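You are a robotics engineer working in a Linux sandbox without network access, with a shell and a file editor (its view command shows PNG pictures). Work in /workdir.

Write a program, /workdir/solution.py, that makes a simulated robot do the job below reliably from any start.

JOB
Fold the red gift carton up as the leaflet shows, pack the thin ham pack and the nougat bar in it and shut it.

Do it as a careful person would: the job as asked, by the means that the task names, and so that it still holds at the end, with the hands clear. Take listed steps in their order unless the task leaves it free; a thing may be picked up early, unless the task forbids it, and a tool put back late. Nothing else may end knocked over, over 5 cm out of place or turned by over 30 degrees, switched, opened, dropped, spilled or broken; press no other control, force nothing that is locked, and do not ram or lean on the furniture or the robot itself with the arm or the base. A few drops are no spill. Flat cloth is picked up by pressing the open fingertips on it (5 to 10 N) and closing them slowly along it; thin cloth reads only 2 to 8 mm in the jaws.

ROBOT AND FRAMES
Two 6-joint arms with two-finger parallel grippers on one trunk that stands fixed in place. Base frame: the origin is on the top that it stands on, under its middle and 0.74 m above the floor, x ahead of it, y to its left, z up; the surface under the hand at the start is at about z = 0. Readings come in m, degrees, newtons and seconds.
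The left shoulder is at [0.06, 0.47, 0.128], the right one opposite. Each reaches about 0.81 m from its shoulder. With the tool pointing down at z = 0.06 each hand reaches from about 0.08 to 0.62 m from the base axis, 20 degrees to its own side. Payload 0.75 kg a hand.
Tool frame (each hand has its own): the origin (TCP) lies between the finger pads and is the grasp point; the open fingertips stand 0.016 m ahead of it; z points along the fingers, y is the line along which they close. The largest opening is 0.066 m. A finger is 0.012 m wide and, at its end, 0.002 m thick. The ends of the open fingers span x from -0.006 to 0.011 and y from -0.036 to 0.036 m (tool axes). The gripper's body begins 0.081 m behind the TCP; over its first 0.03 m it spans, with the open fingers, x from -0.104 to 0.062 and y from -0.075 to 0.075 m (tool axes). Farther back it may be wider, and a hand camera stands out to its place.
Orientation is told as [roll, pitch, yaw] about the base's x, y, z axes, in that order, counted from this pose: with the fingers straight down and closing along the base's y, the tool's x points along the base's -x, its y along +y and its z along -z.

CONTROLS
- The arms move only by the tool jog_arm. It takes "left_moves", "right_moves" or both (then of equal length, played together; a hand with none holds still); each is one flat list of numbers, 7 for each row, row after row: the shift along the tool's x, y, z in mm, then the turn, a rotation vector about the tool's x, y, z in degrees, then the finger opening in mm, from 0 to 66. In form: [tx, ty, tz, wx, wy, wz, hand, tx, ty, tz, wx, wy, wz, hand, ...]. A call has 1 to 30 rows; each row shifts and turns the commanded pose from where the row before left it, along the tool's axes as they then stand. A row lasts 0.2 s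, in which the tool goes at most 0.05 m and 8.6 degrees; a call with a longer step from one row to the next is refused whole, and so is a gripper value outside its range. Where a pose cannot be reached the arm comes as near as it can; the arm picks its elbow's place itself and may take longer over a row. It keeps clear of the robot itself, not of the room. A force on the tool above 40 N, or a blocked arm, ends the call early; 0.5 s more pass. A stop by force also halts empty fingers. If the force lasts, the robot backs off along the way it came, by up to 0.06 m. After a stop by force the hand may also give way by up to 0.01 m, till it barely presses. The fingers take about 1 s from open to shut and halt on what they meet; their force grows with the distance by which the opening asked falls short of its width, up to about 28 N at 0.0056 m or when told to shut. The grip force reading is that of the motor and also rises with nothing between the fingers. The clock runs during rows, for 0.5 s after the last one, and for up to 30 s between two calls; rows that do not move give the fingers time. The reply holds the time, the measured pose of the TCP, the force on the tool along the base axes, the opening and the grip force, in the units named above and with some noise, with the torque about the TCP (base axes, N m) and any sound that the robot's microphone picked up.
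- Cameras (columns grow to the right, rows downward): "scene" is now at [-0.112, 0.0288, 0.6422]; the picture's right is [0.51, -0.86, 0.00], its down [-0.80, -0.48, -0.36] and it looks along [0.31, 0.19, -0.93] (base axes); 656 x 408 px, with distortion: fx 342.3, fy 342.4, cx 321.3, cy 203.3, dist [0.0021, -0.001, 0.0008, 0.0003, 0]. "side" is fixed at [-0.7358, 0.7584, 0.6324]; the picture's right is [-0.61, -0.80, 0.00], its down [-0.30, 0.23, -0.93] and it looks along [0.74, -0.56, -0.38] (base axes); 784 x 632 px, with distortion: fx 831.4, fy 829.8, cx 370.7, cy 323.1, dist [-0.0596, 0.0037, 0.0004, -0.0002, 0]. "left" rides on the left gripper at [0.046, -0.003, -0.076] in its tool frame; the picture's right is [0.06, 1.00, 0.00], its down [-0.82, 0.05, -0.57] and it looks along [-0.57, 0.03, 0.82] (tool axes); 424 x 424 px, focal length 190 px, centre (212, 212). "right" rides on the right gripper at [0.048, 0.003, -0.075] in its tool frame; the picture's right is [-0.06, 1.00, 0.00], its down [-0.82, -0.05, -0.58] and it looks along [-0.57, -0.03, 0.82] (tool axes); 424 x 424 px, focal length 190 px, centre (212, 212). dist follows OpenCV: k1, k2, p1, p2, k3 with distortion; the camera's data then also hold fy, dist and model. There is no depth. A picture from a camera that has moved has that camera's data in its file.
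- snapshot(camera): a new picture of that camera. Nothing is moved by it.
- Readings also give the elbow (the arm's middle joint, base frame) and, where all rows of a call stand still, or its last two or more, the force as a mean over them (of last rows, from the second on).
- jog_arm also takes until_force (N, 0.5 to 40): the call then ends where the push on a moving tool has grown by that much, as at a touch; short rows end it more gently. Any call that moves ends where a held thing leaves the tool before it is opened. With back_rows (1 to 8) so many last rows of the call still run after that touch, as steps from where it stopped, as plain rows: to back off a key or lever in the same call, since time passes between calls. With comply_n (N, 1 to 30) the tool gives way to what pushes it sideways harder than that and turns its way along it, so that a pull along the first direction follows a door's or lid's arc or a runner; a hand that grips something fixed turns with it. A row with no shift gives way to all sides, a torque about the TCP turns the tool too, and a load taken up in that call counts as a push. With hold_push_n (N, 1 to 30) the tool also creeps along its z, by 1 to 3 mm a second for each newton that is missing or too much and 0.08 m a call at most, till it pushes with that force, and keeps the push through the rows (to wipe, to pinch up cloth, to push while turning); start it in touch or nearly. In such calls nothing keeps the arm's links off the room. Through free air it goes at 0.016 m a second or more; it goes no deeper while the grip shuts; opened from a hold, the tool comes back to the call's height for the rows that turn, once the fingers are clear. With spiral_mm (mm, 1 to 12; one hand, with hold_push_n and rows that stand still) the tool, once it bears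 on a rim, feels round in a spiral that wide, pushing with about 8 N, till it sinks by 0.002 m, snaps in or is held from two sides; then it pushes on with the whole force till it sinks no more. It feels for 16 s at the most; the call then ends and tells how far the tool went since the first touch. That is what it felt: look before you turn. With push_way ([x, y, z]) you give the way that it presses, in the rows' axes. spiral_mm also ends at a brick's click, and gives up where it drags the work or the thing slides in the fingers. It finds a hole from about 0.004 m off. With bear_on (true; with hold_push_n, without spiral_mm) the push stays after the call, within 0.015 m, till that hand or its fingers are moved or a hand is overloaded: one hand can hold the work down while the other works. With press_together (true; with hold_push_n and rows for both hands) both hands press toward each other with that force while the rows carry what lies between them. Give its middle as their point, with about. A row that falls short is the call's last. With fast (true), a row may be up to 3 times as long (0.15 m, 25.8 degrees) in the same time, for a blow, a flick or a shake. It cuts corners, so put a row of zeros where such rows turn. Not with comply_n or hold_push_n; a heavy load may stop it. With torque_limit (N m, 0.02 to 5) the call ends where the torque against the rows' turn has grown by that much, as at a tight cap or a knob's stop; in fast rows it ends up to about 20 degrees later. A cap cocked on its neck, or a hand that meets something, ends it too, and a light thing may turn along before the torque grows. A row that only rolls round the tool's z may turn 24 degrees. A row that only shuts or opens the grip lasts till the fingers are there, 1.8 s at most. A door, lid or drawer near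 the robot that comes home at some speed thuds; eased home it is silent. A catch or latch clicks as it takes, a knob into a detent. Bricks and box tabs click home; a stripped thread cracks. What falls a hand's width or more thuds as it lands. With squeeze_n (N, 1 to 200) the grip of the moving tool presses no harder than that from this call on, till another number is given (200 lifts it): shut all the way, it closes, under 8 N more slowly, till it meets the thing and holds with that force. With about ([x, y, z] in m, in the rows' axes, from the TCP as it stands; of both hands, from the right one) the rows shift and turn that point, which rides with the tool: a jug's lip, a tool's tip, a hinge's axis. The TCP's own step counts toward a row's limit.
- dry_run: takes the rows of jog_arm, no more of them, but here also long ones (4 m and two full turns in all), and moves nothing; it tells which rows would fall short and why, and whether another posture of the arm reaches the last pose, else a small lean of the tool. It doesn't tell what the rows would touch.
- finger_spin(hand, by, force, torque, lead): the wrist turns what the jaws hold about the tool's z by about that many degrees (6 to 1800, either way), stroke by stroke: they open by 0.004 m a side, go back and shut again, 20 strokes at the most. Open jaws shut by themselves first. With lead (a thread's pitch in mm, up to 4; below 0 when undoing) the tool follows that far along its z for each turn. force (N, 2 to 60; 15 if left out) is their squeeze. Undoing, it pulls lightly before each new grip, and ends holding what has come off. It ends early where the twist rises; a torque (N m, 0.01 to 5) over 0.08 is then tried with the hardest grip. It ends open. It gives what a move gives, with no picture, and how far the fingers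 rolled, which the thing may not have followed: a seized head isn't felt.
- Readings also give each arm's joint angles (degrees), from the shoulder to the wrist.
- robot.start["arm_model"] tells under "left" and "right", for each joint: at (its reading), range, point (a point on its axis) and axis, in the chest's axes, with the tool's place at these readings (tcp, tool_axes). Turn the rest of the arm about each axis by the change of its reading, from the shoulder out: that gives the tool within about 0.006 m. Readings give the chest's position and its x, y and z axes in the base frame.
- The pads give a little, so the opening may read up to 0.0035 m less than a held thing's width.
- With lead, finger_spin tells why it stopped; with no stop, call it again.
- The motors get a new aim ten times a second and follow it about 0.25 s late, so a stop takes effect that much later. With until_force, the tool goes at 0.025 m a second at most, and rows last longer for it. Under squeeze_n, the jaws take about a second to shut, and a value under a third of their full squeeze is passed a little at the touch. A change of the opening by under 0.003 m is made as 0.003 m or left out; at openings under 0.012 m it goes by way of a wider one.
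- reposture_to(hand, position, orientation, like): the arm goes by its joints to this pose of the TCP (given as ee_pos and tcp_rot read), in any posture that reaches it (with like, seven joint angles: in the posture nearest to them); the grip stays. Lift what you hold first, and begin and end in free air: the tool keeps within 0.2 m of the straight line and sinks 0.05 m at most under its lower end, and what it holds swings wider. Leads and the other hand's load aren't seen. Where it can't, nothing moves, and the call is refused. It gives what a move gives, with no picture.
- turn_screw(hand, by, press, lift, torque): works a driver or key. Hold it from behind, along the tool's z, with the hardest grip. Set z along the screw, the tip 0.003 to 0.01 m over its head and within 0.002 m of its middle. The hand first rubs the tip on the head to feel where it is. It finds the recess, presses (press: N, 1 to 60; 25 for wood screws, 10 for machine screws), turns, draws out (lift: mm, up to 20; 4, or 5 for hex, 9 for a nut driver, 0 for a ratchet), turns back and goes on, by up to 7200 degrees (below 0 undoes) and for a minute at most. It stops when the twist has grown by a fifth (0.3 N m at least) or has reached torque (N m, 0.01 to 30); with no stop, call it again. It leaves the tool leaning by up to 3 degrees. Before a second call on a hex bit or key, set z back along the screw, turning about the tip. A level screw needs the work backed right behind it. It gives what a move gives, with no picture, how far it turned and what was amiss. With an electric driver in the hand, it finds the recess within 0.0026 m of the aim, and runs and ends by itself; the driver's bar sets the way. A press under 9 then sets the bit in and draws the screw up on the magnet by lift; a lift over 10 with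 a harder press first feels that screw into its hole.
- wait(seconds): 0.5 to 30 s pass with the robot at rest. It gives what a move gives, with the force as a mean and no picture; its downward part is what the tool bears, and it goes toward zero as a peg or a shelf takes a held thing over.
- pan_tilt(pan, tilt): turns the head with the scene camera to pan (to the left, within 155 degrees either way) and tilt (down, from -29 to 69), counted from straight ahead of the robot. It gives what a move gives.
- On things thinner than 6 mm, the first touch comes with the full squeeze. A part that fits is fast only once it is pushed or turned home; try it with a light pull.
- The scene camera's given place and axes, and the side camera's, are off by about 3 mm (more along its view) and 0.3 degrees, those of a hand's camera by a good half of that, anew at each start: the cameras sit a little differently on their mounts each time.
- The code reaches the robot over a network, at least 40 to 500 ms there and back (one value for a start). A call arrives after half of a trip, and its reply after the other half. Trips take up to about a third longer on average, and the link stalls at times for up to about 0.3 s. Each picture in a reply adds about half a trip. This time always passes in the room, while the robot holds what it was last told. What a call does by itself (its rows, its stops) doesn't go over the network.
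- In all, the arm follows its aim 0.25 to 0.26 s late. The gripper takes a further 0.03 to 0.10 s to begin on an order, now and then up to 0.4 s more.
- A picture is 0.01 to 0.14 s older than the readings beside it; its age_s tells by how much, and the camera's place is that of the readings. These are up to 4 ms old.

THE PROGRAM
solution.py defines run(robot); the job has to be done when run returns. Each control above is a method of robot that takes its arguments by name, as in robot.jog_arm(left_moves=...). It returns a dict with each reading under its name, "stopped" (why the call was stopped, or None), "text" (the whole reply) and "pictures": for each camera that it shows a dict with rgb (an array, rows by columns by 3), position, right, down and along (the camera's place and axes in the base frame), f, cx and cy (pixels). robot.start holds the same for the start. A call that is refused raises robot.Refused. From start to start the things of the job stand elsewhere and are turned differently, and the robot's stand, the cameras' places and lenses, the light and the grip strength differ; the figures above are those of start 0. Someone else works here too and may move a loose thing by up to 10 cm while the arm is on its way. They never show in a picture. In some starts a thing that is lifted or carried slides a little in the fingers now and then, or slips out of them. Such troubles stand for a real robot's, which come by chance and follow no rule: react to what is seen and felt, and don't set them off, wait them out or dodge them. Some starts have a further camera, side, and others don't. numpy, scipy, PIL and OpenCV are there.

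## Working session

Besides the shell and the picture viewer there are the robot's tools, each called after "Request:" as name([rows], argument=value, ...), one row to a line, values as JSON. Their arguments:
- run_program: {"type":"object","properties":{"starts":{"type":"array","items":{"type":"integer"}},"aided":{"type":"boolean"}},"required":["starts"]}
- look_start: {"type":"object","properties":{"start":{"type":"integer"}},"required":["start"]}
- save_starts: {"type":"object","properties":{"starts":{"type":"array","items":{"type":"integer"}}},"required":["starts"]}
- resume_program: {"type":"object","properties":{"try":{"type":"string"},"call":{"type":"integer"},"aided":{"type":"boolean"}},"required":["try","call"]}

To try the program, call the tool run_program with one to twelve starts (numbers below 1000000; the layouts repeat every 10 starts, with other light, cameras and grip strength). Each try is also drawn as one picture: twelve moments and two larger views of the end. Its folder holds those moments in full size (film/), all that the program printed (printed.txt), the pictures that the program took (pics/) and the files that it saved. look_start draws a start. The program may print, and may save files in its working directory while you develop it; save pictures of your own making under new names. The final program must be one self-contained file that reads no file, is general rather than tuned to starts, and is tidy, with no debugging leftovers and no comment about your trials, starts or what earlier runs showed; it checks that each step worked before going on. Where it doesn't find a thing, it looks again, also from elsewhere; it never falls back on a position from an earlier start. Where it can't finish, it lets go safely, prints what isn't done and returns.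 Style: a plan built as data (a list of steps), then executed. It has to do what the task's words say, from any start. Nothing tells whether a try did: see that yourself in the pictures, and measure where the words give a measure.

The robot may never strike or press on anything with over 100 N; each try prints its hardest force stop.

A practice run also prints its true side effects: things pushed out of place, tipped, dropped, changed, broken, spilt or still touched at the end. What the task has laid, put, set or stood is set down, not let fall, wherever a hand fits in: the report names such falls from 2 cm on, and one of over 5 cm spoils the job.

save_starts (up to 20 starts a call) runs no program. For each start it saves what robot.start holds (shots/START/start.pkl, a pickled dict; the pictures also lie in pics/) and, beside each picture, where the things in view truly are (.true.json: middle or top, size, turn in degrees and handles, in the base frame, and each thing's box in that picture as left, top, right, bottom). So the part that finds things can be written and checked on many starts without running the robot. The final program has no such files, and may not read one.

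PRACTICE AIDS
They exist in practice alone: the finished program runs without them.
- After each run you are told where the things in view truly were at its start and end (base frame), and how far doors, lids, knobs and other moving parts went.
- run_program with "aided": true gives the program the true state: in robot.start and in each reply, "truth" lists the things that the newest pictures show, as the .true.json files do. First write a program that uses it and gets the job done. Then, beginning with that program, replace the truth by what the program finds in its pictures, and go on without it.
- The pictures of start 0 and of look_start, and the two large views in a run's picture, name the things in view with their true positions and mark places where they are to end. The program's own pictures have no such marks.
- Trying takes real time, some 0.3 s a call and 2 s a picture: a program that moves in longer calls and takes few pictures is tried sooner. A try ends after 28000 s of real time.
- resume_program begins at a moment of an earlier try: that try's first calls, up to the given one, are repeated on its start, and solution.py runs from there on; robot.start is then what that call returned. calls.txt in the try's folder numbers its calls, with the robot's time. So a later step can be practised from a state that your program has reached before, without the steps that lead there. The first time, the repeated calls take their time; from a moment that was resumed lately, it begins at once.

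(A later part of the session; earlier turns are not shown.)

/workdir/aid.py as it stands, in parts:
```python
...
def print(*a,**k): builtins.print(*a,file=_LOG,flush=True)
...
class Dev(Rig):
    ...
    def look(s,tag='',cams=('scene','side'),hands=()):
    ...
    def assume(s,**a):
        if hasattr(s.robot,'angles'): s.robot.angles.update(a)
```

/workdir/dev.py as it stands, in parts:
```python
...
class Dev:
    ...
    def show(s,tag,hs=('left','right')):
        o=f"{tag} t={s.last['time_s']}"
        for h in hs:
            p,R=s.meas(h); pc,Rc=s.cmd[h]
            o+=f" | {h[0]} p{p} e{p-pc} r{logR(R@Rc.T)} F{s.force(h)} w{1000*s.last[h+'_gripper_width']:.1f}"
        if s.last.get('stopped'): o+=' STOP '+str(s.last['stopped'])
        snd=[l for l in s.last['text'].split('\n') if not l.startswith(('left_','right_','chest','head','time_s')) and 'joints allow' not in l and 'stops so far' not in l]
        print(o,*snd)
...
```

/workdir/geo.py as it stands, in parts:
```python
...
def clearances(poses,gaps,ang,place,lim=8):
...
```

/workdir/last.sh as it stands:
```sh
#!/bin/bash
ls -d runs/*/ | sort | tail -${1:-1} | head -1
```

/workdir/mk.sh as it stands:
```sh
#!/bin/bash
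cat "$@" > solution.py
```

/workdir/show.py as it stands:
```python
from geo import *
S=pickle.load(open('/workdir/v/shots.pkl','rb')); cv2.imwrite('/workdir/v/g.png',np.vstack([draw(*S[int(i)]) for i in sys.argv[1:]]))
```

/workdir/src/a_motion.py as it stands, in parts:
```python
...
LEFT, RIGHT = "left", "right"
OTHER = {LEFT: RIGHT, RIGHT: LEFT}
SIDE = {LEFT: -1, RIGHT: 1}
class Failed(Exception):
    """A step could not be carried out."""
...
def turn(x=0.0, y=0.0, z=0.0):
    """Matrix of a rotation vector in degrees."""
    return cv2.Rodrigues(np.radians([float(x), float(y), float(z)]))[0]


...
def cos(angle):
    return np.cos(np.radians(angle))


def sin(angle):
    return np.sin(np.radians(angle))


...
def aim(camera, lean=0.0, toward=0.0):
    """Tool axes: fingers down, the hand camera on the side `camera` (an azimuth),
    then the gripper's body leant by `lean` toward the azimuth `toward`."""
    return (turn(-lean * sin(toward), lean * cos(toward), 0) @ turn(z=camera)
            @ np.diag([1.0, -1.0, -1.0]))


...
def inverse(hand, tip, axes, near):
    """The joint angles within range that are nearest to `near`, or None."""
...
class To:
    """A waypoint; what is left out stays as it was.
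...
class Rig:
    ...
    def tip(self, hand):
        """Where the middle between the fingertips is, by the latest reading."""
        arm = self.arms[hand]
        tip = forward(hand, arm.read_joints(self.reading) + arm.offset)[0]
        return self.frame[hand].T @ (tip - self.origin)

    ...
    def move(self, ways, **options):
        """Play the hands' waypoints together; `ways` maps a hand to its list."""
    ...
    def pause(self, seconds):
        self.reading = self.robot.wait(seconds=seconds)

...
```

```bash
cd /workdir
cat > search.py <<'E'
from geo import *
import itertools
PLACE=(300,0,-90)
def base(h,p,A,place=PLACE):
    F=turn(z=place[2])@np.diag([SIDE[h],1,1]); return np.r_[place[:2],0]+F@np.array(p,float),F@A@np.diag([1,SIDE[h],1])
def jawp(p,A,gap,J): return np.array(p,float)-A[:,1]*np.sign(A[:,1]@J)*gap/2
def score(h,tip,A,gap,states,ignore=('floor','table'),lim=30):
    p,R=base(h,tip,A); q=inverse(h,p,R,np.array([0,10,90,0,70,0]))
    if q is None: return -99,'ik'
    w=(lim,'')
    for ang,other in states:
        P={h:(p,R)}; W={h:gap}
        if other: P[OTHER[h]]=base(OTHER[h],*other[:2]); W[OTHER[h]]=other[2]
        for (a,b),v in clearances(P,W,ang,PLACE,lim).items():
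            if not(a[0]==h[0] or b[:2]==h[0]+'.') or ('finger' in a and b in ignore): continue
            w=min(w,(v,a+'/'+b))
    return round(w[0],1),w[1],q.round().astype(int)
def best(h,tips,cams,leans,tows,states,gap=0,n=8,**k):
    R=[(score(h,t,aim(c,l,w),gap,states,**k),t,c,l,w) for t,c,l,w in itertools.product(tips,cams,leans,tows)]
    for r in sorted(R,key=lambda r:-r[0][0])[:n]: print(r)
E
cat > s1.py <<'E'
from search import *
A=aim(0,32,-90); J=(0,-1,0)
def P(a,g,r=42,x=45): return (jawp((x,-43.5-r*cos(a),1.5+r*sin(a)),A,g,J),A,g)
S=[(dict(F=30,B=15),P(10,56)),(dict(F=90,B=15),P(88,28)),(dict(F=146,B=15),P(144,28))]
best(LEFT,[(15,10,3)],(0,30,60,90),(25,35,45),(15,40,65),S)
E
time python s1.py
```

```text
((np.float64(7.3), 'l.fingerB/F', array([-48,  48,  63, -34,  83,  50])), (15, 10, 3), 0, 35, 65)
((np.float64(0.3), 'l.rail/lid', array([-44,  39,  84, -51,  64,  72])), (15, 10, 3), 0, 45, 40)
((np.float64(0.1), 'l.dummy/r.rail', array([-52,  44,  65, -25,  78,  45])), (15, 10, 3), 0, 25, 65)
((np.float64(-0.9), 'l.dummy/r.rail', array([-45,  52,  60, -42,  88,  84])), (15, 10, 3), 30, 45, 65)
((np.float64(-1.0), 'l.dummy/r.rail', array([-48,  37,  82, -40,  62,  62])), (15, 10, 3), 0, 35, 40)
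((np.float64(-1.1), 'l.cam/lid', array([-45,  51,  61, -42,  87, 144])), (15, 10, 3), 90, 45, 65)
((np.float64(-1.4), 'l.rail/lid', array([-45,  52,  59, -42,  88,  54])), (15, 10, 3), 0, 45, 65)
((np.float64(-1.5), 'l.fingerB/F', array([-47,  30, 102, -65,  41,  92])), (15, 10, 3), 0, 45, 15)
real	0m4.145s
user	0m3.954s
sys	0m0.224s
```

```bash
cd /workdir && cat > w1.py <<'E'
FRONT=(0,-1,0); BACK=(0,1,0)
def hold(d,h,xy,axes,force=26,high=100,z=3):
    d.move({h:[To((*xy,high),axes,0,free=True),To((*xy,z+10)),To((*xy,z),speed=40),To(push=(0,0,-force))]})
def let_go(d,h,*then):
    p=d.tip(h); d.move({h:[To(push=(0,0,0)),To(p+(0,0,25),speed=80),*then]})
def front_arc(x,r,a,y0=-43.5): return (x,y0-r*cos(a),1.5+r*sin(a))
def back_arc(x,r,a): return (x,43.5+r*cos(a),1.5+r*sin(a))
def crease_back(d,P,H):
    d.move({P:[To((60,-110,130),aim(0,10,-90),40,free=True)]})
    hold(d,H,(-5,70),aim(0,42,10),28)
    x=30
    d.move({P:[To((x,-106,40),jaw=FRONT),To((x,-106,10),jaw=FRONT),To((x,-106,0),jaw=FRONT,speed=40),To(push=(0,0,-5),seconds=.4),To((x,-96.5,0),jaw=FRONT,push=(0,12,-5),seconds=1)]})
    d.look('pushed',hands=(P,H)); d.assume(B=0)
    d.move({P:[To(front_arc(x,140,a,43.5),jaw=FRONT,push=(0,f*cos(a)+u*sin(a),u*cos(a)-f*sin(a)),speed=45) for a,f,u in ((2,10,.5),(8,9,1.5),(16,8,2),(24,7,2),(32,7,2))]}); d.look('lifted',hands=(P,))
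    d.pause(4); d.look('held',hands=(P,))
    d.move({P:[To(front_arc(x,140,18,43.5),jaw=FRONT,push=(0,3,0),speed=60),To((x,-112,40),jaw=FRONT,push=(0,0,0))]}); d.look('released')
def front_wall(d,P,H):
    x=45; d.assume(B=15)
    d.move({P:[To((x,-112,30),aim(0,32,-90),56,jaw=FRONT),To((x,-112,9),jaw=FRONT),To((x,-84,8),jaw=FRONT,speed=50)]}); d.look('under',hands=(P,))
    let_go(d,H,To((20,50,70)))
    d.assume(F=25)
    hold(d,H,(15,10),aim(0,35,65),28,60); d.look('floor down',hands=(P,H))
    d.assume(F=144)
    d.move({P:[To(front_arc(x,42,a-3),gap=g,jaw=FRONT,push=(0,f*sin(a),f*cos(a)),speed=35) for a,g,f in ((30,50,5),(45,40,5),(60,32,5),*((a,28,5) for a in (75,90,105,120,132,146)))]}); d.look('over',hands=(P,H))
    d.pause(9); d.look('held',hands=(P,H)); d.assume(F=86)
    d.move({P:[*(To(front_arc(x,42,a),jaw=FRONT,push=(0,0,0),speed=70) for a in (120,100,75)),To((x,-60,90),jaw=FRONT)]}); d.look('released')
def back_wall(d,P,H):
    let_go(d,H,To((30,10,100)))
    hold(d,H,(25,5),aim(90,27,-45),28)
    def at(a,x=55,**k): return To(back_arc(x,152,a-1),aim(a-90,60,0),30,jaw=(0,sin(a),-cos(a)),**k)
    d.move({P:[To((150,150,120),aim(-75,60,0),30,free=True)]})
    d.move({P:[To(back_arc(100,152,10),aim(-75,60,0),40,jaw=(0,0,-1)),To(back_arc(55,152,10),jaw=(0,0,-1),speed=60)]}); d.look('cage',hands=(P,H)); d.assume(B=85)
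    d.move({P:[at(a,speed=80) for a in range(25,86,10)]}); d.look('up',hands=(P,H)); d.pause(3); d.assume(B=45)
    d.move({P:[at(a,speed=100) for a in (70,55,42)]}); d.look('back')
    let_go(d,H,To((60,-10,100)))
    hold(d,H,(136,10),aim(0,35,0),28); d.assume(B=144)
    d.move({P:[at(a,speed=80) for a in (*range(55,146,10),151)]}); d.look('over',hands=(P,H)); d.pause(9); d.look('held',hands=(P,H)); d.assume(B=86)
    d.move({P:[*(at(a,speed=100) for a in (135,120,105,92,82)),at(82,130)]}); d.look('released')
    let_go(d,H,To((160,-10,100)))
E
cat > x2.py <<'E'
def run(robot):
    d=Dev(robot)
    crease_back(d,RIGHT,LEFT); front_wall(d,RIGHT,LEFT); back_wall(d,RIGHT,LEFT); d.pause(1)
E
./mk.sh src/a_motion.py aid.py w1.py x2.py; python geo.py 0 -v
```

```text
crease_back:9 n=19  r[ 73  12  91  -9  73 -25]
hold:3 n=32  l[-44  33  94 -57  35  79]
crease_back:12 n=15  r[ 71  28  92 -11  56 -23]
crease_back:14 n=12  r[ 69  24  82  -9  68 -28]
crease_back:16 n=4  r[ 73  23  91 -10  61 -23]
front_wall:19 n=8 l.cam/Lbe:7@8 l.cam/Lw:6@8 r[ 77  23 103 -41  48   3]
let_go:5 n=9 l.cam/Lbe:7@1 l.cam/Lw:6@1 l[-44  21 100 -50  39  71]
hold:3 n=24 l.rail/lid:7@21 l[-46  44  70 -36  76  46]
front_wall:24 n=17 l.rail/lid:7@1 r[ 70  26  95 -38  48  -7]
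front_wall:26 n=8 l.rail/lid:7@1 r[ 76  17  96 -35  58  -8]
let_go:5 n=9 l.rail/lid:7@1 l[-45  35  67 -35  86  40]
hold:3 n=32 l.dummy/r.rail:-28@13 l.dummy/r.fingerB:-10@13 l.dummy/r.motor:-19@17 l.dummy/r.dummy:-34@17 l.dummy/r.wrist:-6@15 l.rail/r.rail:-17@21 l.dummy/r.fingerA:5@17 l.motor/r.dummy:-11@23 l.rail/r.fingerB:-21@23 l.wrist/r.dummy:-22@27 l.rail/Lfe:4@29 l.rail/r.fingerA:0@27 l.rail/F:6@29 l[-66  25 102  26  32  85]
back_wall:31 n=23 l.rail/F:6@1 l.rail/Lfe:4@1 l.rail/r.fingerA:4@1 l.rail/r.fingerB:5@1 l.wrist/r.dummy:-20@1 l.rail/r.rail:7@9 r[ 20  34  78  65  71 -30]
back_wall:32 n=8 l.rail/F:6@1 l.rail/Lfe:4@1 r[ 30  54  56  66  63 -24]
back_wall:33 n=15 l.rail/F:6@1 l.rail/Lfe:4@1 r[ 36  18  97  70  56 -97]
back_wall:34 n=8 l.rail/F:6@1 l.rail/Lfe:4@1 r[ 31  40  70  66  62 -50]
let_go:5 n=10 l.rail/F:6@1 l.rail/Lfe:4@1 l[-66  10 105  20  44  92]
hold:3 n=27  l[-43  10 130 -64  22  93]
MOCK FAIL [('run', 42), ('back_wall', 37), ('move', -30), ('move', -228)] Failed('the right hand cannot reach [240. -70.  80.]')
```

```bash
cd /workdir && python - <<'E'
s=open('w1.py').read()
s=s.replace("""    let_go(d,H,To((30,10,100)))
    hold(d,H,(25,5),aim(90,27,-45),28)
""","")
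s=s.replace("""    d.move({P:[To((150,150,120),aim(-75,60,0),30,free=True)]})
""","""    d.move({P:[To((110,-20,120)),To((150,150,120),aim(-75,60,0),30,free=True)]})
    let_go(d,H,To((30,10,100)))
    hold(d,H,(25,8),aim(90,23,-45),28)
""")
s=s.replace("aim(a-90,60,0),30","aim(min(a-90,(a-90)*.6),60,0),34")
open('w1.py','w').write(s)
E
./mk.sh src/a_motion.py aid.py w1.py x2.py; python geo.py 0 -v | tail -12; python show.py 8 15 18; 
```

```text
back_wall:29 n=29 l.rail/lid:7@1 l.dummy/r.dummy:8@15 r[ 20  34  78  65  71 -30]
let_go:5 n=9 l.rail/lid:7@1 l[-45  35  67 -35  86  40]
hold:3 n=31 l.rail/Lfe:8@27 l[-64  26  98  19  37  92]
back_wall:32 n=8 l.rail/Lfe:8@1 r[ 30  54  56  66  63 -24]
back_wall:33 n=15 l.rail/Lfe:8@1 l.cam/lid:7@15 l.cam/Lw:7@15 r[ 36  18  98  70  56 -97]
back_wall:34 n=8 l.rail/Lfe:8@1 r[ 31  39  70  66  62 -50]
let_go:5 n=10 l.rail/Lfe:8@1 l[-65  11 101  15  49  96]
hold:3 n=27  l[-43  10 130 -64  22  93]
back_wall:37 n=23  r[  48    9  133   99   44 -172]
back_wall:38 n=16  r[  26   15  103   68   64 -100]
let_go:5 n=10  l[-44  -8 129 -36  35  62]
mock ok 31 calls 122 s
```

View /workdir/v/g.png

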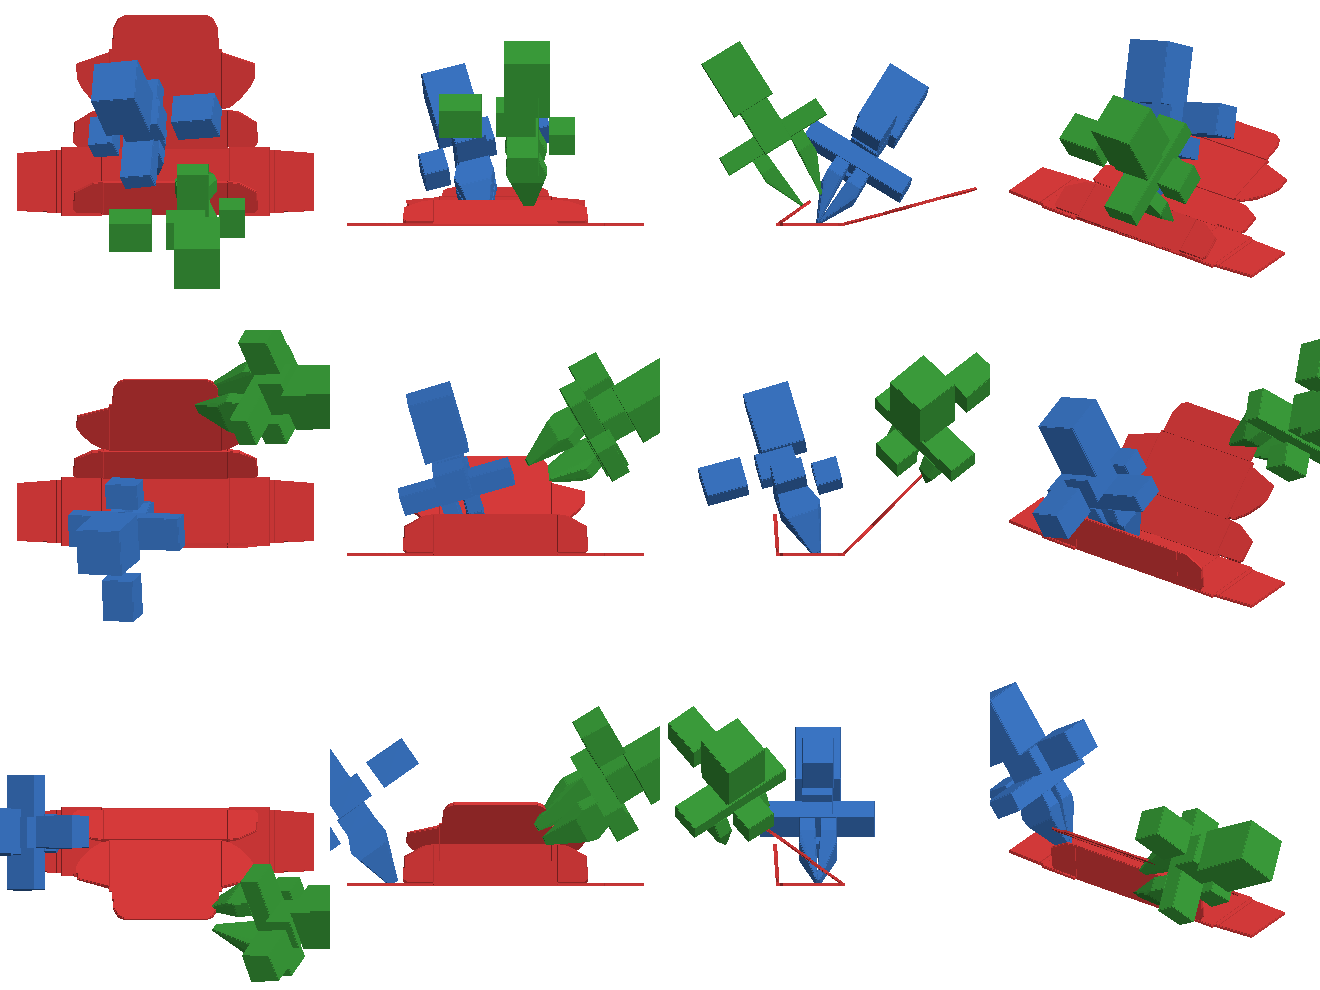

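```bash
cd /workdir && sed -i 's/(a-90)\*.6)/(a-90)*.25)/' w1.py && ./mk.sh src/a_motion.py aid.py w1.py x2.py; python geo.py 0 -v | tail -4
```

```text
back_wall:37 n=23  r[  48    8  132   98   43 -149]
back_wall:38 n=15  r[  26   15  103   68   64 -100]
let_go:5 n=10  l[-44  -8 129 -36  35  62]
mock ok 31 calls 122 s
```

Request:
run_program(starts=[0], aided=true)

```text
start 0: the program crashed; ended at 21 s after 11 calls; force stops 0; side effects: gift front is still touched; gift back is still touched; picture: runs/030_start0/film.png
truly, at the start (base frame, m): red gift carton middle [0.316, 0.006, 0.002], turned -80.0 degrees; thin ham pack middle [0.217, 0.285, 0.009], turned -9.0 degrees; red gift carton inside top [0.32, 0.006, 0.003], turned -80.0 degrees; nougat bar middle [0.104, -0.055, 0.008], turned 67.0 degrees; red gift carton right outer wall middle [0.336, -0.105, 0.002], turned to -0.0 degrees (shut 90.0, open 0.0); red gift carton right wall top middle [0.341, -0.135, 0.002], turned to -0.0 degrees (shut 90.0, open 0.0); red gift carton right inner wall middle [0.346, -0.163, 0.002], turned to -0.0 degrees (shut 90.0, open 0.0); red gift carton right back ear middle [0.401, -0.082, 0.002], turned to 0.0 degrees (shut 90.0, open 0.0); red gift carton right front ear middle [0.267, -0.106, 0.002], turned to -0.0 degrees (shut 90.0, open 0.0); red gift carton back wall middle [0.385, 0.018, 0.002], turned to -0.0 degrees (shut 90.0, open 0.0); red gift carton front wall middle [0.247, -0.007, 0.002], turned to 0.0 degrees (shut 90.0, open 0.0); gift box leaflet middle [0.626, 0.24, 0.133], turned -75.0 degrees; red gift carton right lid wing middle [0.469, -0.062, 0.002], turned to 0.0 degrees (shut 90.0, open 0.0); red gift carton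 lid middle [0.452, 0.03, 0.002], turned to -0.0 degrees (shut 90.0, open 0.0); red gift carton left inner wall middle [0.286, 0.174, 0.002], turned to -0.0 degrees (shut 90.0, open 0.0); red gift carton left lid wing middle [0.435, 0.122, 0.002], turned to 0.0 degrees (shut 90.0, open 0.0)
truly, at the end (base frame, m): red gift carton middle [0.317, 0.003, 0.002], turned -80.0 degrees; thin ham pack middle [0.217, 0.285, 0.009], turned -9.0 degrees; red gift carton inside top [0.321, 0.004, 0.003], turned -80.0 degrees; nougat bar middle [0.104, -0.055, 0.008], turned 67.0 degrees; red gift carton back wall middle [0.386, 0.016, 0.001], turned to 0.0 degrees (shut 90.0, open 0.0); red gift carton front wall middle [0.249, -0.009, 0.002], turned to -0.0 degrees (shut 90.0, open 0.0); red gift carton lid middle [0.454, 0.028, 0.002], turned to 0.1 degrees (shut 90.0, open 0.0); red gift carton right front ear middle [0.268, -0.108, 0.002], turned to 0.0 degrees (shut 90.0, open 0.0); red gift carton left back ear middle [0.367, 0.114, 0.002], turned to 0.3 degrees (shut 90.0, open 0.0); red gift carton right back ear middle [0.402, -0.084, 0.002], turned to 0.2 degrees (shut 90.0, open 0.0); red gift carton left lid wing middle [0.437, 0.119, 0.002], turned to 0.2 degrees (shut 90.0, open 0.0); red gift carton right outer wall middle [0.337, -0.108, 0.002], turned to 0.0 degrees (shut 90.0, open 0.0); red gift carton right lid wing middle [0.47, -0.064, 0.002], turned to 0.2 degrees (shut 90.0, open 0.0); red gift carton left front ear middle [0.232, 0.09, 0.002], turned to 0.0 degrees (shut 90.0, open 0.0); red gift carton left outer wall middle [0.297, 0.114, 0.002], turned to 0.0 degrees (shut 90.0, open 0.0); red gift carton tuck flap middle [0.517, 0.039, 0.002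], turned to -0.0 degrees (shut 90.0, open 0.0)
truly, parts that move: red gift carton right outer wall turns from 90 (shut) to 0 (open) degrees: -0 at the start, -0 to -0 on the way, 0 at the end; red gift carton right wall top turns from 90 (shut) to 0 (open) degrees: -0 at the start, -0 to -0 on the way, -0 at the end; red gift carton right inner wall turns from 90 (shut) to 0 (open) degrees: -0 at the start, -0 to -0 on the way, -0 at the end; red gift carton right back ear turns from 90 (shut) to 0 (open) degrees: 0 at the start, 0 to 0.2 on the way, 0.2 at the end; red gift carton right front ear turns from 90 (shut) to 0 (open) degrees: -0 at the start, -0 to -0 on the way, 0 at the end; red gift carton back wall turns from 90 (shut) to 0 (open) degrees: -0 at the start, -0 to -0 on the way, 0 at the end; red gift carton front wall turns from 90 (shut) to 0 (open) degrees: 0 at the start, 0 to 0 on the way, -0 at the end; red gift carton right lid wing turns from 90 (shut) to 0 (open) degrees: 0 at the start, 0 to 0.2 on the way, 0.2 at the end
Traceback (most recent call last):
  File "solution.py", line 384, in run
    crease_back(d,RIGHT,LEFT); front_wall(d,RIGHT,LEFT); back_wall(d,RIGHT,LEFT); d.pause(1)
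    ~~~~~~~~~~~^^^^^^^^^^^^^^
  File "solution.py", line 355, in crease_back
    d.look('pushed',hands=(P,H)); d.assume(B=0)
                                  ~~~~~~~~^^^^^
  File "solution.py", line 342, in assume
    if hasattr(s.robot,'angles'): s.robot.angles.update(a)
                                  ^^^^^^^^^^^^^^^^^^^^^
AttributeError: 'function' object has no attribute 'update'
```

```bash
cd /workdir && cat $(./last.sh)log.txt
```

```text
start [3.5]
pushed [20.6] moved[3.1 0.5 0. ] |r e[ 3.7  3.2 -0.5] F[ 5.  -9.7  5. ] w41.0 |l e[-0.9  0.   3. ] F[ 3.8 -1.2 35.9] w0.0
```

```bash
cd /workdir && sed -i "s/if hasattr(s.robot,'angles'):/if type(s.robot).__name__=='Mock':/" aid.py && sed -i 's/,28,60)/,24,60)/; s/),28)$/),24)/; s/),28); /),24); /' w1.py && grep -n "hold(" w1.py | cut -c1-80; ./mk.sh src/a_motion.py aid.py w1.py x2.py
```

```text
2:def hold(d,h,xy,axes,force=26,high=100,z=3):
10:    hold(d,H,(-5,70),aim(0,42,10),24)
22:    hold(d,H,(15,10),aim(0,35,65),24,60); d.look('floor down',hands=(P,H))
31:    hold(d,H,(25,8),aim(90,23,-45),24)
36:    hold(d,H,(136,10),aim(0,35,0),24); d.assume(B=144)
```

Request:
run_program(starts=[0], aided=true)

```text
start 0: the program ran to its end; ended at 130 s after 63 calls; force stops 0; side effects: none; picture: runs/031_start0/film.png
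truly, at the start (base frame, m): red gift carton middle [0.316, 0.006, 0.002], turned -80.0 degrees; thin ham pack middle [0.217, 0.285, 0.009], turned -9.0 degrees; red gift carton inside top [0.32, 0.006, 0.003], turned -80.0 degrees; nougat bar middle [0.104, -0.055, 0.008], turned 67.0 degrees; red gift carton right outer wall middle [0.336, -0.105, 0.002], turned to -0.0 degrees (shut 90.0, open 0.0); red gift carton right wall top middle [0.341, -0.135, 0.002], turned to -0.0 degrees (shut 90.0, open 0.0); red gift carton right inner wall middle [0.346, -0.163, 0.002], turned to -0.0 degrees (shut 90.0, open 0.0); red gift carton right back ear middle [0.401, -0.082, 0.002], turned to 0.0 degrees (shut 90.0, open 0.0); red gift carton right front ear middle [0.267, -0.106, 0.002], turned to -0.0 degrees (shut 90.0, open 0.0); red gift carton back wall middle [0.385, 0.018, 0.002], turned to -0.0 degrees (shut 90.0, open 0.0); red gift carton front wall middle [0.247, -0.007, 0.002], turned to 0.0 degrees (shut 90.0, open 0.0); gift box leaflet middle [0.626, 0.24, 0.133], turned -75.0 degrees; red gift carton right lid wing middle [0.469, -0.062, 0.002], turned to 0.0 degrees (shut 90.0, open 0.0); red gift carton lid middle [0.452, 0.03, 0.002], turned to -0.0 degrees (shut 90.0, open 0.0); red gift carton left inner wall middle [0.286, 0.174, 0.002], turned to -0.0 degrees (shut 90.0, open 0.0); red gift carton left lid wing middle [0.435, 0.122, 0.002], turned to 0.0 degrees (shut 90.0, open 0.0)
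truly, at the end (base frame, m): red gift carton middle [0.316, 0.003, 0.004], turned -80.0 degrees; thin ham pack middle [0.217, 0.285, 0.009], turned -9.0 degrees; red gift carton inside top [0.32, 0.004, 0.005], turned -80.0 degrees; nougat bar middle [0.104, -0.055, 0.008], turned 67.0 degrees; red gift carton left inner wall middle [0.286, 0.172, 0.004], turned to 1.1 degrees (shut 90.0, open 0.0); red gift carton left wall top middle [0.291, 0.143, 0.004], turned to -0.4 degrees (shut 90.0, open 0.0); red gift carton left outer wall middle [0.297, 0.114, 0.004], turned to 0.0 degrees (shut 90.0, open 0.0); red gift carton left front ear middle [0.231, 0.09, 0.007], turned to 0.0 degrees (shut 90.0, open 0.0); red gift carton left back ear middle [0.366, 0.114, 0.002], turned to 0.3 degrees (shut 90.0, open 0.0); red gift carton right wall top middle [0.341, -0.137, 0.004], turned to -0.0 degrees (shut 90.0, open 0.0); red gift carton right back ear middle [0.401, -0.084, 0.002], turned to 0.2 degrees (shut 90.0, open 0.0); red gift carton right outer wall middle [0.336, -0.108, 0.004], turned to 0.2 degrees (shut 90.0, open 0.0); red gift carton right inner wall middle [0.347, -0.166, 0.004], turned to -0.0 degrees (shut 90.0, open 0.0); red gift carton right lid wing middle [0.469, -0.064, 0.002], turned to 0.2 degrees (shut 90.0, open 0.0); red gift carton right front ear middle [0.267, -0.108, 0.007], turned to 0.0 degrees (shut 90.0, open 0.0); red gift carton left lid wing middle [0.436, 0.119, 0.002], turned to 0.3 degrees (shut 90.0, open 0.0)
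truly, parts that move: red gift carton right outer wall turns from 90 (shut) to 0 (open) degrees: -0 at the start, -0 to 0.3 on the way, 0.2 at the end; red gift carton right wall top turns from 90 (shut) to 0 (open) degrees: -0 at the start, -0 to -0 on the way, -0 at the end; red gift carton right inner wall turns from 90 (shut) to 0 (open) degrees: -0 at the start, -0 to -0 on the way, -0 at the end; red gift carton right back ear turns from 90 (shut) to 0 (open) degrees: 0 at the start, 0 to 0.3 on the way, 0.2 at the end; red gift carton right front ear turns from 90 (shut) to 0 (open) degrees: -0 at the start, -0 to -0 on the way, 0 at the end; red gift carton back wall turns from 90 (shut) to 0 (open) degrees: -0 at the start, -0 to 2.9 on the way, 2.9 at the end; red gift carton front wall turns from 90 (shut) to 0 (open) degrees: 0 at the start, 0 to 0.1 on the way, 0.1 at the end; red gift carton right lid wing turns from 90 (shut) to 0 (open) degrees: 0 at the start, 0 to 0.3 on the way, 0.2 at the end
```

```bash
cd /workdir && cat $(./last.sh)log.txt
```

```text
start [3.5]
pushed [20.6] moved[3.1 0.5 0. ] |r e[ 3.3  2.9 -0.7] F[ 3.8 -9.9  6.1] w41.0 |l e[-0.5 -0.   3. ] F[ 6.2 -1.  31. ] w0.0
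lifted [24.6] B=1 moved[3.1 0.5 0. ] |r e[ 8.3 14.4  1.2] F[ 1.1 -0.9 -1.5] w39.9
held [30.1] moved[3.1 0.5 0. ] |r e[ 7.9 15.3  3.3] F[ 0.5 -0.1 -1.5] w39.9
released [32.6] moved[3.1 0.5 0. ]
under [35.8] moved[3.1 0.5 0. ] |r e[ 0.4 -1.1  0.2] F[ 4.  -2.  -0.3] w55.9
floor down [44.5] moved[2.1 0.6 0. ] |r e[-0.5 -0.   0.5] F[ 2.  -0.3  0.7] w55.9 |l e[-1.4 -1.1  1. ] F[-1.9  1.4 30.7] w0.0
over [49.4] moved[2.1 0.6 0. ] |r e[ 4.5  2.5 -4.6] F[ 4.1 -2.6  0.3] w28.1 |l e[-1.4 -1.1  1. ] F[-2.2  1.9 30.9] w0.0
held [60.0] moved[2.1 0.6 0. ] |r e[ 2.9  4.9 -3.3] F[ 2.3 -2.   0.3] w28.1 |l e[-1.3 -1.1  1. ] F[-2.2  1.4 30.6] w0.0
released [63.2] moved[2.1 0.6 0. ]
cage [83.5] B=2 moved[ 2.  -0.3  0. ] |r e[-1.3 -0.7 -2.2] F[ 3.3 -6.7  1.6] w41.0 |l e[ 0.6 -1.3  1. ] F[ 3.   0.  31.9] w0.0
up [88.1] moved[ 2.  -0.3  0. ] |r e[-0.6  0.4 -0.5] F[-1.   4.3 -0.4] w33.8 |l e[ 0.5 -1.3  1. ] F[ 4.1 -0.3 31.2] w0.0
back [95.0] moved[2.1 0.6 0. ]
over [110.2] Lt=-1 Li=1 moved[3.1 0.5 0. ] |r e[ 1.2 -0.1 -0.9] F[-0.6  1.1  1.4] w33.8 |l e[ 0.  -0.2  2.6] F[ 7.9 -3.9 32.7] w0.0
held [120.7] moved[3.1 0.5 0. ] |r e[ 1.7 -2.  -2.9] F[0.1 0.2 0.6] w33.8 |l e[-0.2 -0.2  2.6] F[ 6.7 -3.6 33.3] w0.0
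released [125.2] moved[3.1 0.5 0. ]
```

```bash
cd /workdir && python - <<'E'
s=open('w1.py').read()
s=s.replace("push=(0,12,-5)","push=(0,17,-5)")
a=s.index("    d.move({P:[To(front_arc(x,140,a,43.5)"); b=s.index("    d.pause(4)")
s=s[:a]+"""    for a,f,u in ((2,14,.5),(8,13,1.5),(16,13,2),(24,12,2),(31,12,2)):
        d.move({P:[To(front_arc(x,140,a,43.5),jaw=FRONT,push=(0,f*cos(a)+u*sin(a),u*cos(a)-f*sin(a)),speed=40)]}); d.look(f'lifted {a}',hands=(P,))
"""+s[b:]
s=s.replace("    d.pause(4); d.look('held',hands=(P,))","    d.pause(3); d.look('held',hands=(P,))\n    if d.ang.get('B',50)<15: raise Failed('x')")
open('w1.py','w').write(s)
E
cat > x2.py <<'E'
def run(robot):
    d=Dev(robot)
    try: crease_back(d,RIGHT,LEFT); front_wall(d,RIGHT,LEFT); back_wall(d,RIGHT,LEFT); d.pause(1)
    except Failed as e: print('FAILED',e)
E
./mk.sh src/a_motion.py aid.py w1.py x2.py; python geo.py 0 -q
```

```text
mock ok 35 calls 127 s
```

Request:
run_program(starts=[0], aided=true)

```text
start 0: the program ran to its end; ended at 135 s after 75 calls; force stops 0; side effects: none; picture: runs/032_start0/film.png
truly, at the start (base frame, m): red gift carton middle [0.316, 0.006, 0.002], turned -80.0 degrees; thin ham pack middle [0.217, 0.285, 0.009], turned -9.0 degrees; red gift carton inside top [0.32, 0.006, 0.003], turned -80.0 degrees; nougat bar middle [0.104, -0.055, 0.008], turned 67.0 degrees; red gift carton right outer wall middle [0.336, -0.105, 0.002], turned to -0.0 degrees (shut 90.0, open 0.0); red gift carton right wall top middle [0.341, -0.135, 0.002], turned to -0.0 degrees (shut 90.0, open 0.0); red gift carton right inner wall middle [0.346, -0.163, 0.002], turned to -0.0 degrees (shut 90.0, open 0.0); red gift carton right back ear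 middle [0.401, -0.082, 0.002], turned to 0.0 degrees (shut 90.0, open 0.0); red gift carton right front ear middle [0.267, -0.106, 0.002], turned to -0.0 degrees (shut 90.0, open 0.0); red gift carton back wall middle [0.385, 0.018, 0.002], turned to -0.0 degrees (shut 90.0, open 0.0); red gift carton front wall middle [0.247, -0.007, 0.002], turned to 0.0 degrees (shut 90.0, open 0.0); gift box leaflet middle [0.626, 0.24, 0.133], turned -75.0 degrees; red gift carton right lid wing middle [0.469, -0.062, 0.002], turned to 0.0 degrees (shut 90.0, open 0.0); red gift carton lid middle [0.452, 0.03, 0.002], turned to -0.0 degrees (shut 90.0, open 0.0); red gift carton left inner wall middle [0.286, 0.174, 0.002], turned to -0.0 degrees (shut 90.0, open 0.0); red gift carton left lid wing middle [0.435, 0.122, 0.002], turned to 0.0 degrees (shut 90.0, open 0.0)
truly, at the end (base frame, m): red gift carton middle [0.316, 0.003, 0.002], turned -80.0 degrees; thin ham pack middle [0.217, 0.285, 0.009], turned -9.0 degrees; red gift carton inside top [0.32, 0.004, 0.003], turned -80.0 degrees; nougat bar middle [0.104, -0.055, 0.008], turned 67.0 degrees; red gift carton right lid wing middle [0.382, -0.08, 0.096], turned to 0.2 degrees (shut 90.0, open 0.0); red gift carton left lid wing middle [0.35, 0.104, 0.096], turned to 0.2 degrees (shut 90.0, open 0.0); red gift carton left inner wall middle [0.287, 0.172, 0.002], turned to 0.9 degrees (shut 90.0, open 0.0); red gift carton left wall top middle [0.292, 0.143, 0.002], turned to -0.2 degrees (shut 90.0, open 0.0); red gift carton left front ear middle [0.253, 0.095, 0.026], turned to -0.4 degrees (shut 90.0, open 0.0); red gift carton left back ear middle [0.346, 0.111, 0.026], turned to -1.2 degrees (shut 90.0, open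 0.0); red gift carton left outer wall middle [0.297, 0.114, 0.002], turned to -0.0 degrees (shut 90.0, open 0.0); red gift carton tuck flap middle [0.365, 0.012, 0.161], turned to 1.3 degrees (shut 90.0, open 0.0); red gift carton right back ear middle [0.38, -0.088, 0.026], turned to -1.2 degrees (shut 90.0, open 0.0); red gift carton lid middle [0.366, 0.012, 0.096], turned to 8.2 degrees (shut 90.0, open 0.0); red gift carton right wall top middle [0.341, -0.137, 0.002], turned to -0.0 degrees (shut 90.0, open 0.0); red gift carton right outer wall middle [0.336, -0.108, 0.002], turned to 0.0 degrees (shut 90.0, open 0.0)
truly, parts that move: red gift carton right outer wall turns from 90 (shut) to 0 (open) degrees: -0 at the start, -0 to 3.6 on the way, 0 at the end; red gift carton right wall top turns from 90 (shut) to 0 (open) degrees: -0 at the start, -0 to -0 on the way, -0 at the end; red gift carton right inner wall turns from 90 (shut) to 0 (open) degrees: -0 at the start, -0 to -0 on the way, -0 at the end; red gift carton right back ear turns from 90 (shut) to 0 (open) degrees: 0 at the start, -1.2 to 0.3 on the way, -1.2 at the end; red gift carton right front ear turns from 90 (shut) to 0 (open) degrees: -0 at the start, -13.4 to -0 on the way, -0.4 at the end; red gift carton back wall turns from 90 (shut) to 0 (open) degrees: -0 at the start, -0 to 82.3 on the way, 82.3 at the end; red gift carton front wall turns from 90 (shut) to 0 (open) degrees: 0 at the start, 0 to 141 on the way, 83.4 at the end; red gift carton right lid wing turns from 90 (shut) to 0 (open) degrees: 0 at the start, 0 to 0.3 on the way, 0.2 at the end
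```

```bash
cd /workdir && cat $(./last.sh)log.txt
```

```text
start [3.5]
pushed [20.6] moved[ 2.  -0.3  0. ] |r e[ 4.3  3.  -0.4] F[  4.5 -13.9   4.4] w41.8 |l e[-0.  -0.1  3.3] F[ 5.6 -2.4 29.7] w0.0
lifted 2 [22.3] B=3 moved[2.1 0.6 0. ] tilt=3 |r e[4.4 3.  1.5] F[  1.8 -11.   -2.9] w41.4
lifted 8 [24.2] F=3 B=8 Lo=1 Ro=1 moved[2.1 0.6 0. ] tilt=8 |r e[4.1 3.3 0.6] F[ 2.7 -9.9 -2.5] w41.4
lifted 16 [26.4] F=7 B=14 Lo=2 moved[1.3 1.8 0. ] tilt=14 |r e[ 4.3  3.1 -1.7] F[  3.  -11.5  -1.9] w41.8
lifted 24 [28.7] F=8 B=22 Lo=3 Ro=3 moved[1.7 3.8 0. ] tilt=22 |r e[ 4.3  3.  -1.7] F[  3.3 -10.2   0. ] w41.4
lifted 31 [31.0] B=29 Lo=4 Ro=4 moved[2.  5.7 0. ] tilt=29 |r e[ 4.3  2.9 -1. ] F[ 2.7 -8.7  0.5] w41.0
held [35.5] moved[1.2 6.9 0. ] tilt=30 |r e[4.3 5.3 2.2] F[ 3.  -8.9  2.7] w41.0
released [37.8] F=1 B=11 Lo=2 Ro=2 moved[1.3 1.8 0. ] tilt=11
under [40.9] moved[1.3 1.8 0. ] tilt=11 |r e[ 1.5 -1.1  0. ] F[ 3.7 -1.9 -0.2] w55.9
floor down [49.7] F=17 Lo=1 Ro=1 moved[2.1 0.6 0. ] |r e[ 0.6 -1.3 -2. ] F[ 1.4 -1.1 -1.8] w56.2 |l e[-0.8 -1.2  1.1] F[-1.8  1.7 28.5] w0.0
over [54.7] F=140 Lfe=-10 Lo=0 Rfe=-10 Ro=0 moved[2.1 0.6 0. ] |r e[-0.3 -1.3  1.9] F[ 5.1 -6.1  8.9] w27.7 |l e[-0.7 -1.1  1. ] F[-2.9  0.8 29.8] w0.0
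held [65.2] F=141 Lfe=-13 Rfe=-13 moved[2.1 0.6 1. ] |r e[-0.5  0.4  0.4] F[ 3.9 -7.1  6.5] w27.7 |l e[-0.5 -0.9  1.1] F[-2.2  2.6 30.3] w0.0
released [68.4] F=84 Lfe=-0 Rfe=-0 moved[2.1 0.6 1. ]
cage [88.5] B=12 moved[2.1 0.6 1. ] |r e[ 1.8  1.3 -2.4] F[ 2.5 -6.  -0.1] w40.3 |l e[-0.1 -1.4  1. ] F[ 1.2 -0.2 28.8] w0.0
up [93.0] B=79 lid=9 moved[2.1 0.6 1. ] |r e[ 3.   2.1 -2.3] F[-2.   5.3 -1.1] w34.6 |l e[-0.1 -1.4  1. ] F[ 2.9  0.1 28.3] w0.0
back [99.9] B=43 lid=1 moved[2.1 0.6 0. ]
over [115.0] lid=20 Lbe=-4 Li=1 moved[3.1 0.5 0. ] |r e[0.9 5.8 1.4] F[1.6 2.2 4.2] w34.6 |l e[-0.8  0.5  2.7] F[ 5.9 -3.7 31.9] w0.0
held [125.5] Lbe=-7 moved[ 3.  -0.5  0. ] |r e[ 0.7  3.5 -0.8] F[0.6 2.  2.5] w34.6 |l e[-1.   0.6  2.7] F[ 5.6 -2.4 32.8] w0.0
released [130.2] B=82 lid=8 tuck=1 Lbe=-1 Rbe=-1 moved[ 3.  -0.5  0. ]
```

```bash
cd /workdir
cat > w2.py <<'E'
OUT=(1,0,0); IN=(-1,0,0)
def tilt(camera,out,front): return aim(camera,np.hypot(out,front),np.degrees(np.arctan2(-front,out)))
def ear(d,P,way,wall,name):
    y=-way*(43.5+26*cos(wall)); J=(0,way,0); A=aim(0,60,0)
    def at(x,depth,**k): return To((x,y+way*depth,26),jaw=J,**k)
    d.move({P:[To((150,y-way*46,60),A,48,free=True),at(106,-22)]}); d.assume(**{name:170})
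    d.move({P:[at(106,0,speed=60),*(at(84+25*cos(a),25*sin(a),speed=60) for a in (30,60,90,120)),at(62,15,speed=60),To((61,y+way*1.5,26),gap=0,seconds=1)]}); d.look('pinch '+name,hands=(P,))
    d.pause(3.5); d.assume(**{name:90})
    d.move({P:[at(64,22,gap=44,seconds=.8),at(115,22)]}); d.look('free')
def lift_end(d,P,n):
    y=20; A=tilt(90,10,0)
    def arc(r,a,x0=145.5): return (x0+r*cos(a),y,1.5+r*sin(a))
    d.move({P:[To((170,0,80)),To((207,y,50),A,40,jaw=OUT,free=True),To((207,y,10),jaw=OUT),To((207,y,0),jaw=OUT,speed=40),To(push=(0,0,-5),seconds=.4),To((197,y,0),jaw=OUT,push=(-13,0,-5),seconds=1)]}); d.look('pushed',hands=(P,))
    d.move({P:[To(arc(51.5,a),jaw=OUT,push=(-f*cos(a)-u*sin(a),0,u*cos(a)-f*sin(a)),speed=30) for a,f,u in ((3,10,.5),(12,9,2),(25,8,2),(42,6,2))]}); d.look('lifted',hands=(P,)); d.pause(2.5)
    d.move({P:[To(arc(53,25),jaw=OUT,push=(-1,0,0),speed=40),To((212,y,25),jaw=OUT,push=(0,0,0))]}); d.look('released'); d.assume(**{n+'i':20})
def close_end(d,P,n):
    y=5
    def outer(r,a): return (85.6+r*cos(a),y,1.5+r*sin(a))
    def inner(r,a): return (79-r*sin(a),y,54.6+r*cos(a))
    d.move({P:[To((215,y,25),tilt(90,36,0),0),To((212,y,5)),To((190,y,5),speed=40)]}); d.look('under',hands=(P,)); d.assume(**{n+'o':45})
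    d.move({P:[To(outer(100,12),speed=50,push=(-2,0,0)),To(outer(96,28),speed=60),To(outer(94,45),tilt(90,36,10),speed=60)]}); d.look('45',hands=(P,)); d.assume(**{n+'o':90})
    d.move({P:[To(outer(94,62),tilt(90,32,16),speed=60),To(outer(94,80),tilt(90,28,20),speed=60),To(inner(38,25),jaw=IN,speed=60)]}); d.look('90',hands=(P,)); d.assume(**{n+'i':45,n+'t':45})
    d.move({P:[To(inner(36,55),gap=15,jaw=IN,speed=40),To(inner(36,85),tilt(90,16,20),50,jaw=IN,speed=30,push=(0,0,-2))]}); d.look('flat',hands=(P,)); d.assume(**{n+'i':70,n+'t':70})
    d.move({P:[To(inner(36,110),tilt(90,10,20),50,jaw=IN,speed=30),To(inner(36,135),gap=38,jaw=IN,speed=30,push=(0,0,0))]}); d.look('down',hands=(P,)); d.assume(**{n+'i':90,n+'t':90})
    d.move({P:[To((82.3,y,22),tilt(90,3,20),0,seconds=1.6)]}); d.look('pinched',hands=(P,)); d.pause(2); d.look('pinched',hands=(P,))
    d.move({P:[To(gap=24,seconds=.8),To((84,y-25,90),speed=60)]}); d.look('free')
E
cat > x3.py <<'E'
def run(robot):
    d=Dev(robot,True); d.assume(F=83,B=82,lid=8)
    try:
        d.move({LEFT:[To((100,-10,130))],RIGHT:[To((170,0,130))]})
        hold(d,LEFT,(25,8),aim(90,23,-45),24)
        ear(d,RIGHT,-1,82,'Rbe'); d.move({RIGHT:[To((170,30,45)),To((170,-90,60))]}); ear(d,RIGHT,1,83,'Rfe')
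        lift_end(d,RIGHT,'R'); close_end(d,RIGHT,'R'); d.pause(1)
    except Failed as e: print('FAILED',e)
E
./mk.sh src/a_motion.py aid.py w1.py w2.py x3.py; python geo.py 0 -v; cat /tmp/mock/log.txt | grep FAIL
```

```text
run:71 n=11  l[-56  17  83  -4  81 -53] r[47 14 87  1 80 47]
hold:3 n=39 l.cam/tuck:6@31 l.cam/lid:6@35 l.cam/Lw:6@35 l[-64  26  98  19  37  92]
ear:47 n=35 l.cam/lid:6@1 l.cam/Lw:6@1 r[  27   36   96   76   58 -123]
ear:48 n=16 l.cam/lid:6@1 l.cam/Lw:6@1 r.rail/Rw:6@16 r[  35   32  104   84   52 -127]
ear:50 n=6 l.cam/lid:6@1 l.cam/Lw:6@1 r.rail/Rw:6@1 r[  28   30  108   81   57 -130]
run:73 n=8 l.cam/lid:6@1 l.cam/Lw:6@1 r[  26    6  141   85   57 -141]
ear:47 n=5 l.cam/lid:6@1 l.cam/Lw:6@1 r[  39   15  137  100   50 -148]
ear:48 n=16 l.cam/lid:6@1 l.cam/Lw:6@1 r[  42   22  123   97   48 -139]
ear:50 n=6 l.cam/lid:6@1 l.cam/Lw:6@1 r[  33   19  129   92   53 -143]
lift_end:54 n=32 l.cam/lid:6@1 l.cam/Lw:6@1 r[  41   21  104   11   51 -156]
lift_end:55 n=8 l.cam/lid:6@1 l.cam/Lw:6@1 r[  42   18  100   10   57 -153]
lift_end:56 n=3 l.cam/lid:6@1 l.cam/Lw:6@1 r[  39   17  104   11   54 -157]
mock ok 20 calls 63 s
FAILED the right hand cannot reach [ 358. -205.   25.]
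```

```bash
cd /workdir && python - <<'E'
s=open('w2.py').read()
s=s.replace("tilt(90,","tilt(-90,").replace("-90,32,16","-90,32,12").replace("-90,28,20","-90,30,12").replace("-90,16,20","-90,20,12").replace("-90,10,20","-90,14,12").replace("-90,3,20","-90,7,12").replace("To((84,y-25,90),speed=60)","To((92,y-12,80),speed=60)").replace("    y=5\n","    y=0\n")
open('w2.py','w').write(s)
E
sed -i 's/(25,8),aim(90,23,-45)/(25,4),aim(90,23,-48)/' x3.py; ./mk.sh src/a_motion.py aid.py w1.py w2.py x3.py; python geo.py 0 -v | tail -12; cat /tmp/mock/log.txt | grep FAIL;  python show.py 12 14 16
```

```text
ear:50 n=6  r[  33   19  129   92   53 -143]
lift_end:54 n=43 r.rail/Rw:0@43 r[ 40  22 103  11  51  24]
lift_end:55 n=8 r.rail/Rw:0@3 r[42 19 98 10 57 27]
lift_end:56 n=3  r[ 39  18 103  11  55  23]
close_end:61 n=8  r[ 28  17 119  52  45 -21]
close_end:62 n=8  r[ 36   7 120  49  37 -10]
close_end:63 n=10  r[ 51  12 105  25  36  24]
close_end:64 n=8 l.rail/r.fingerA:-4@8 r[ 54  18 102  10  38  38]
close_end:65 n=5 l.rail/r.fingerA:-8@3 l.rail/r.rail:-15@5 r[ 56  21 100   2  40  44]
close_end:66 n=8 l.rail/r.fingerA:5@1 l.rail/r.rail:-19@8 r.dummy/tuck:6@8 r[57 23 97 -5 47 50]
close_end:67 n=10 r.dummy/tuck:6@1 l.rail/r.rail:-19@1 r[57 15 97 -5 55 50]
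mock ok 29 calls 91 s
```

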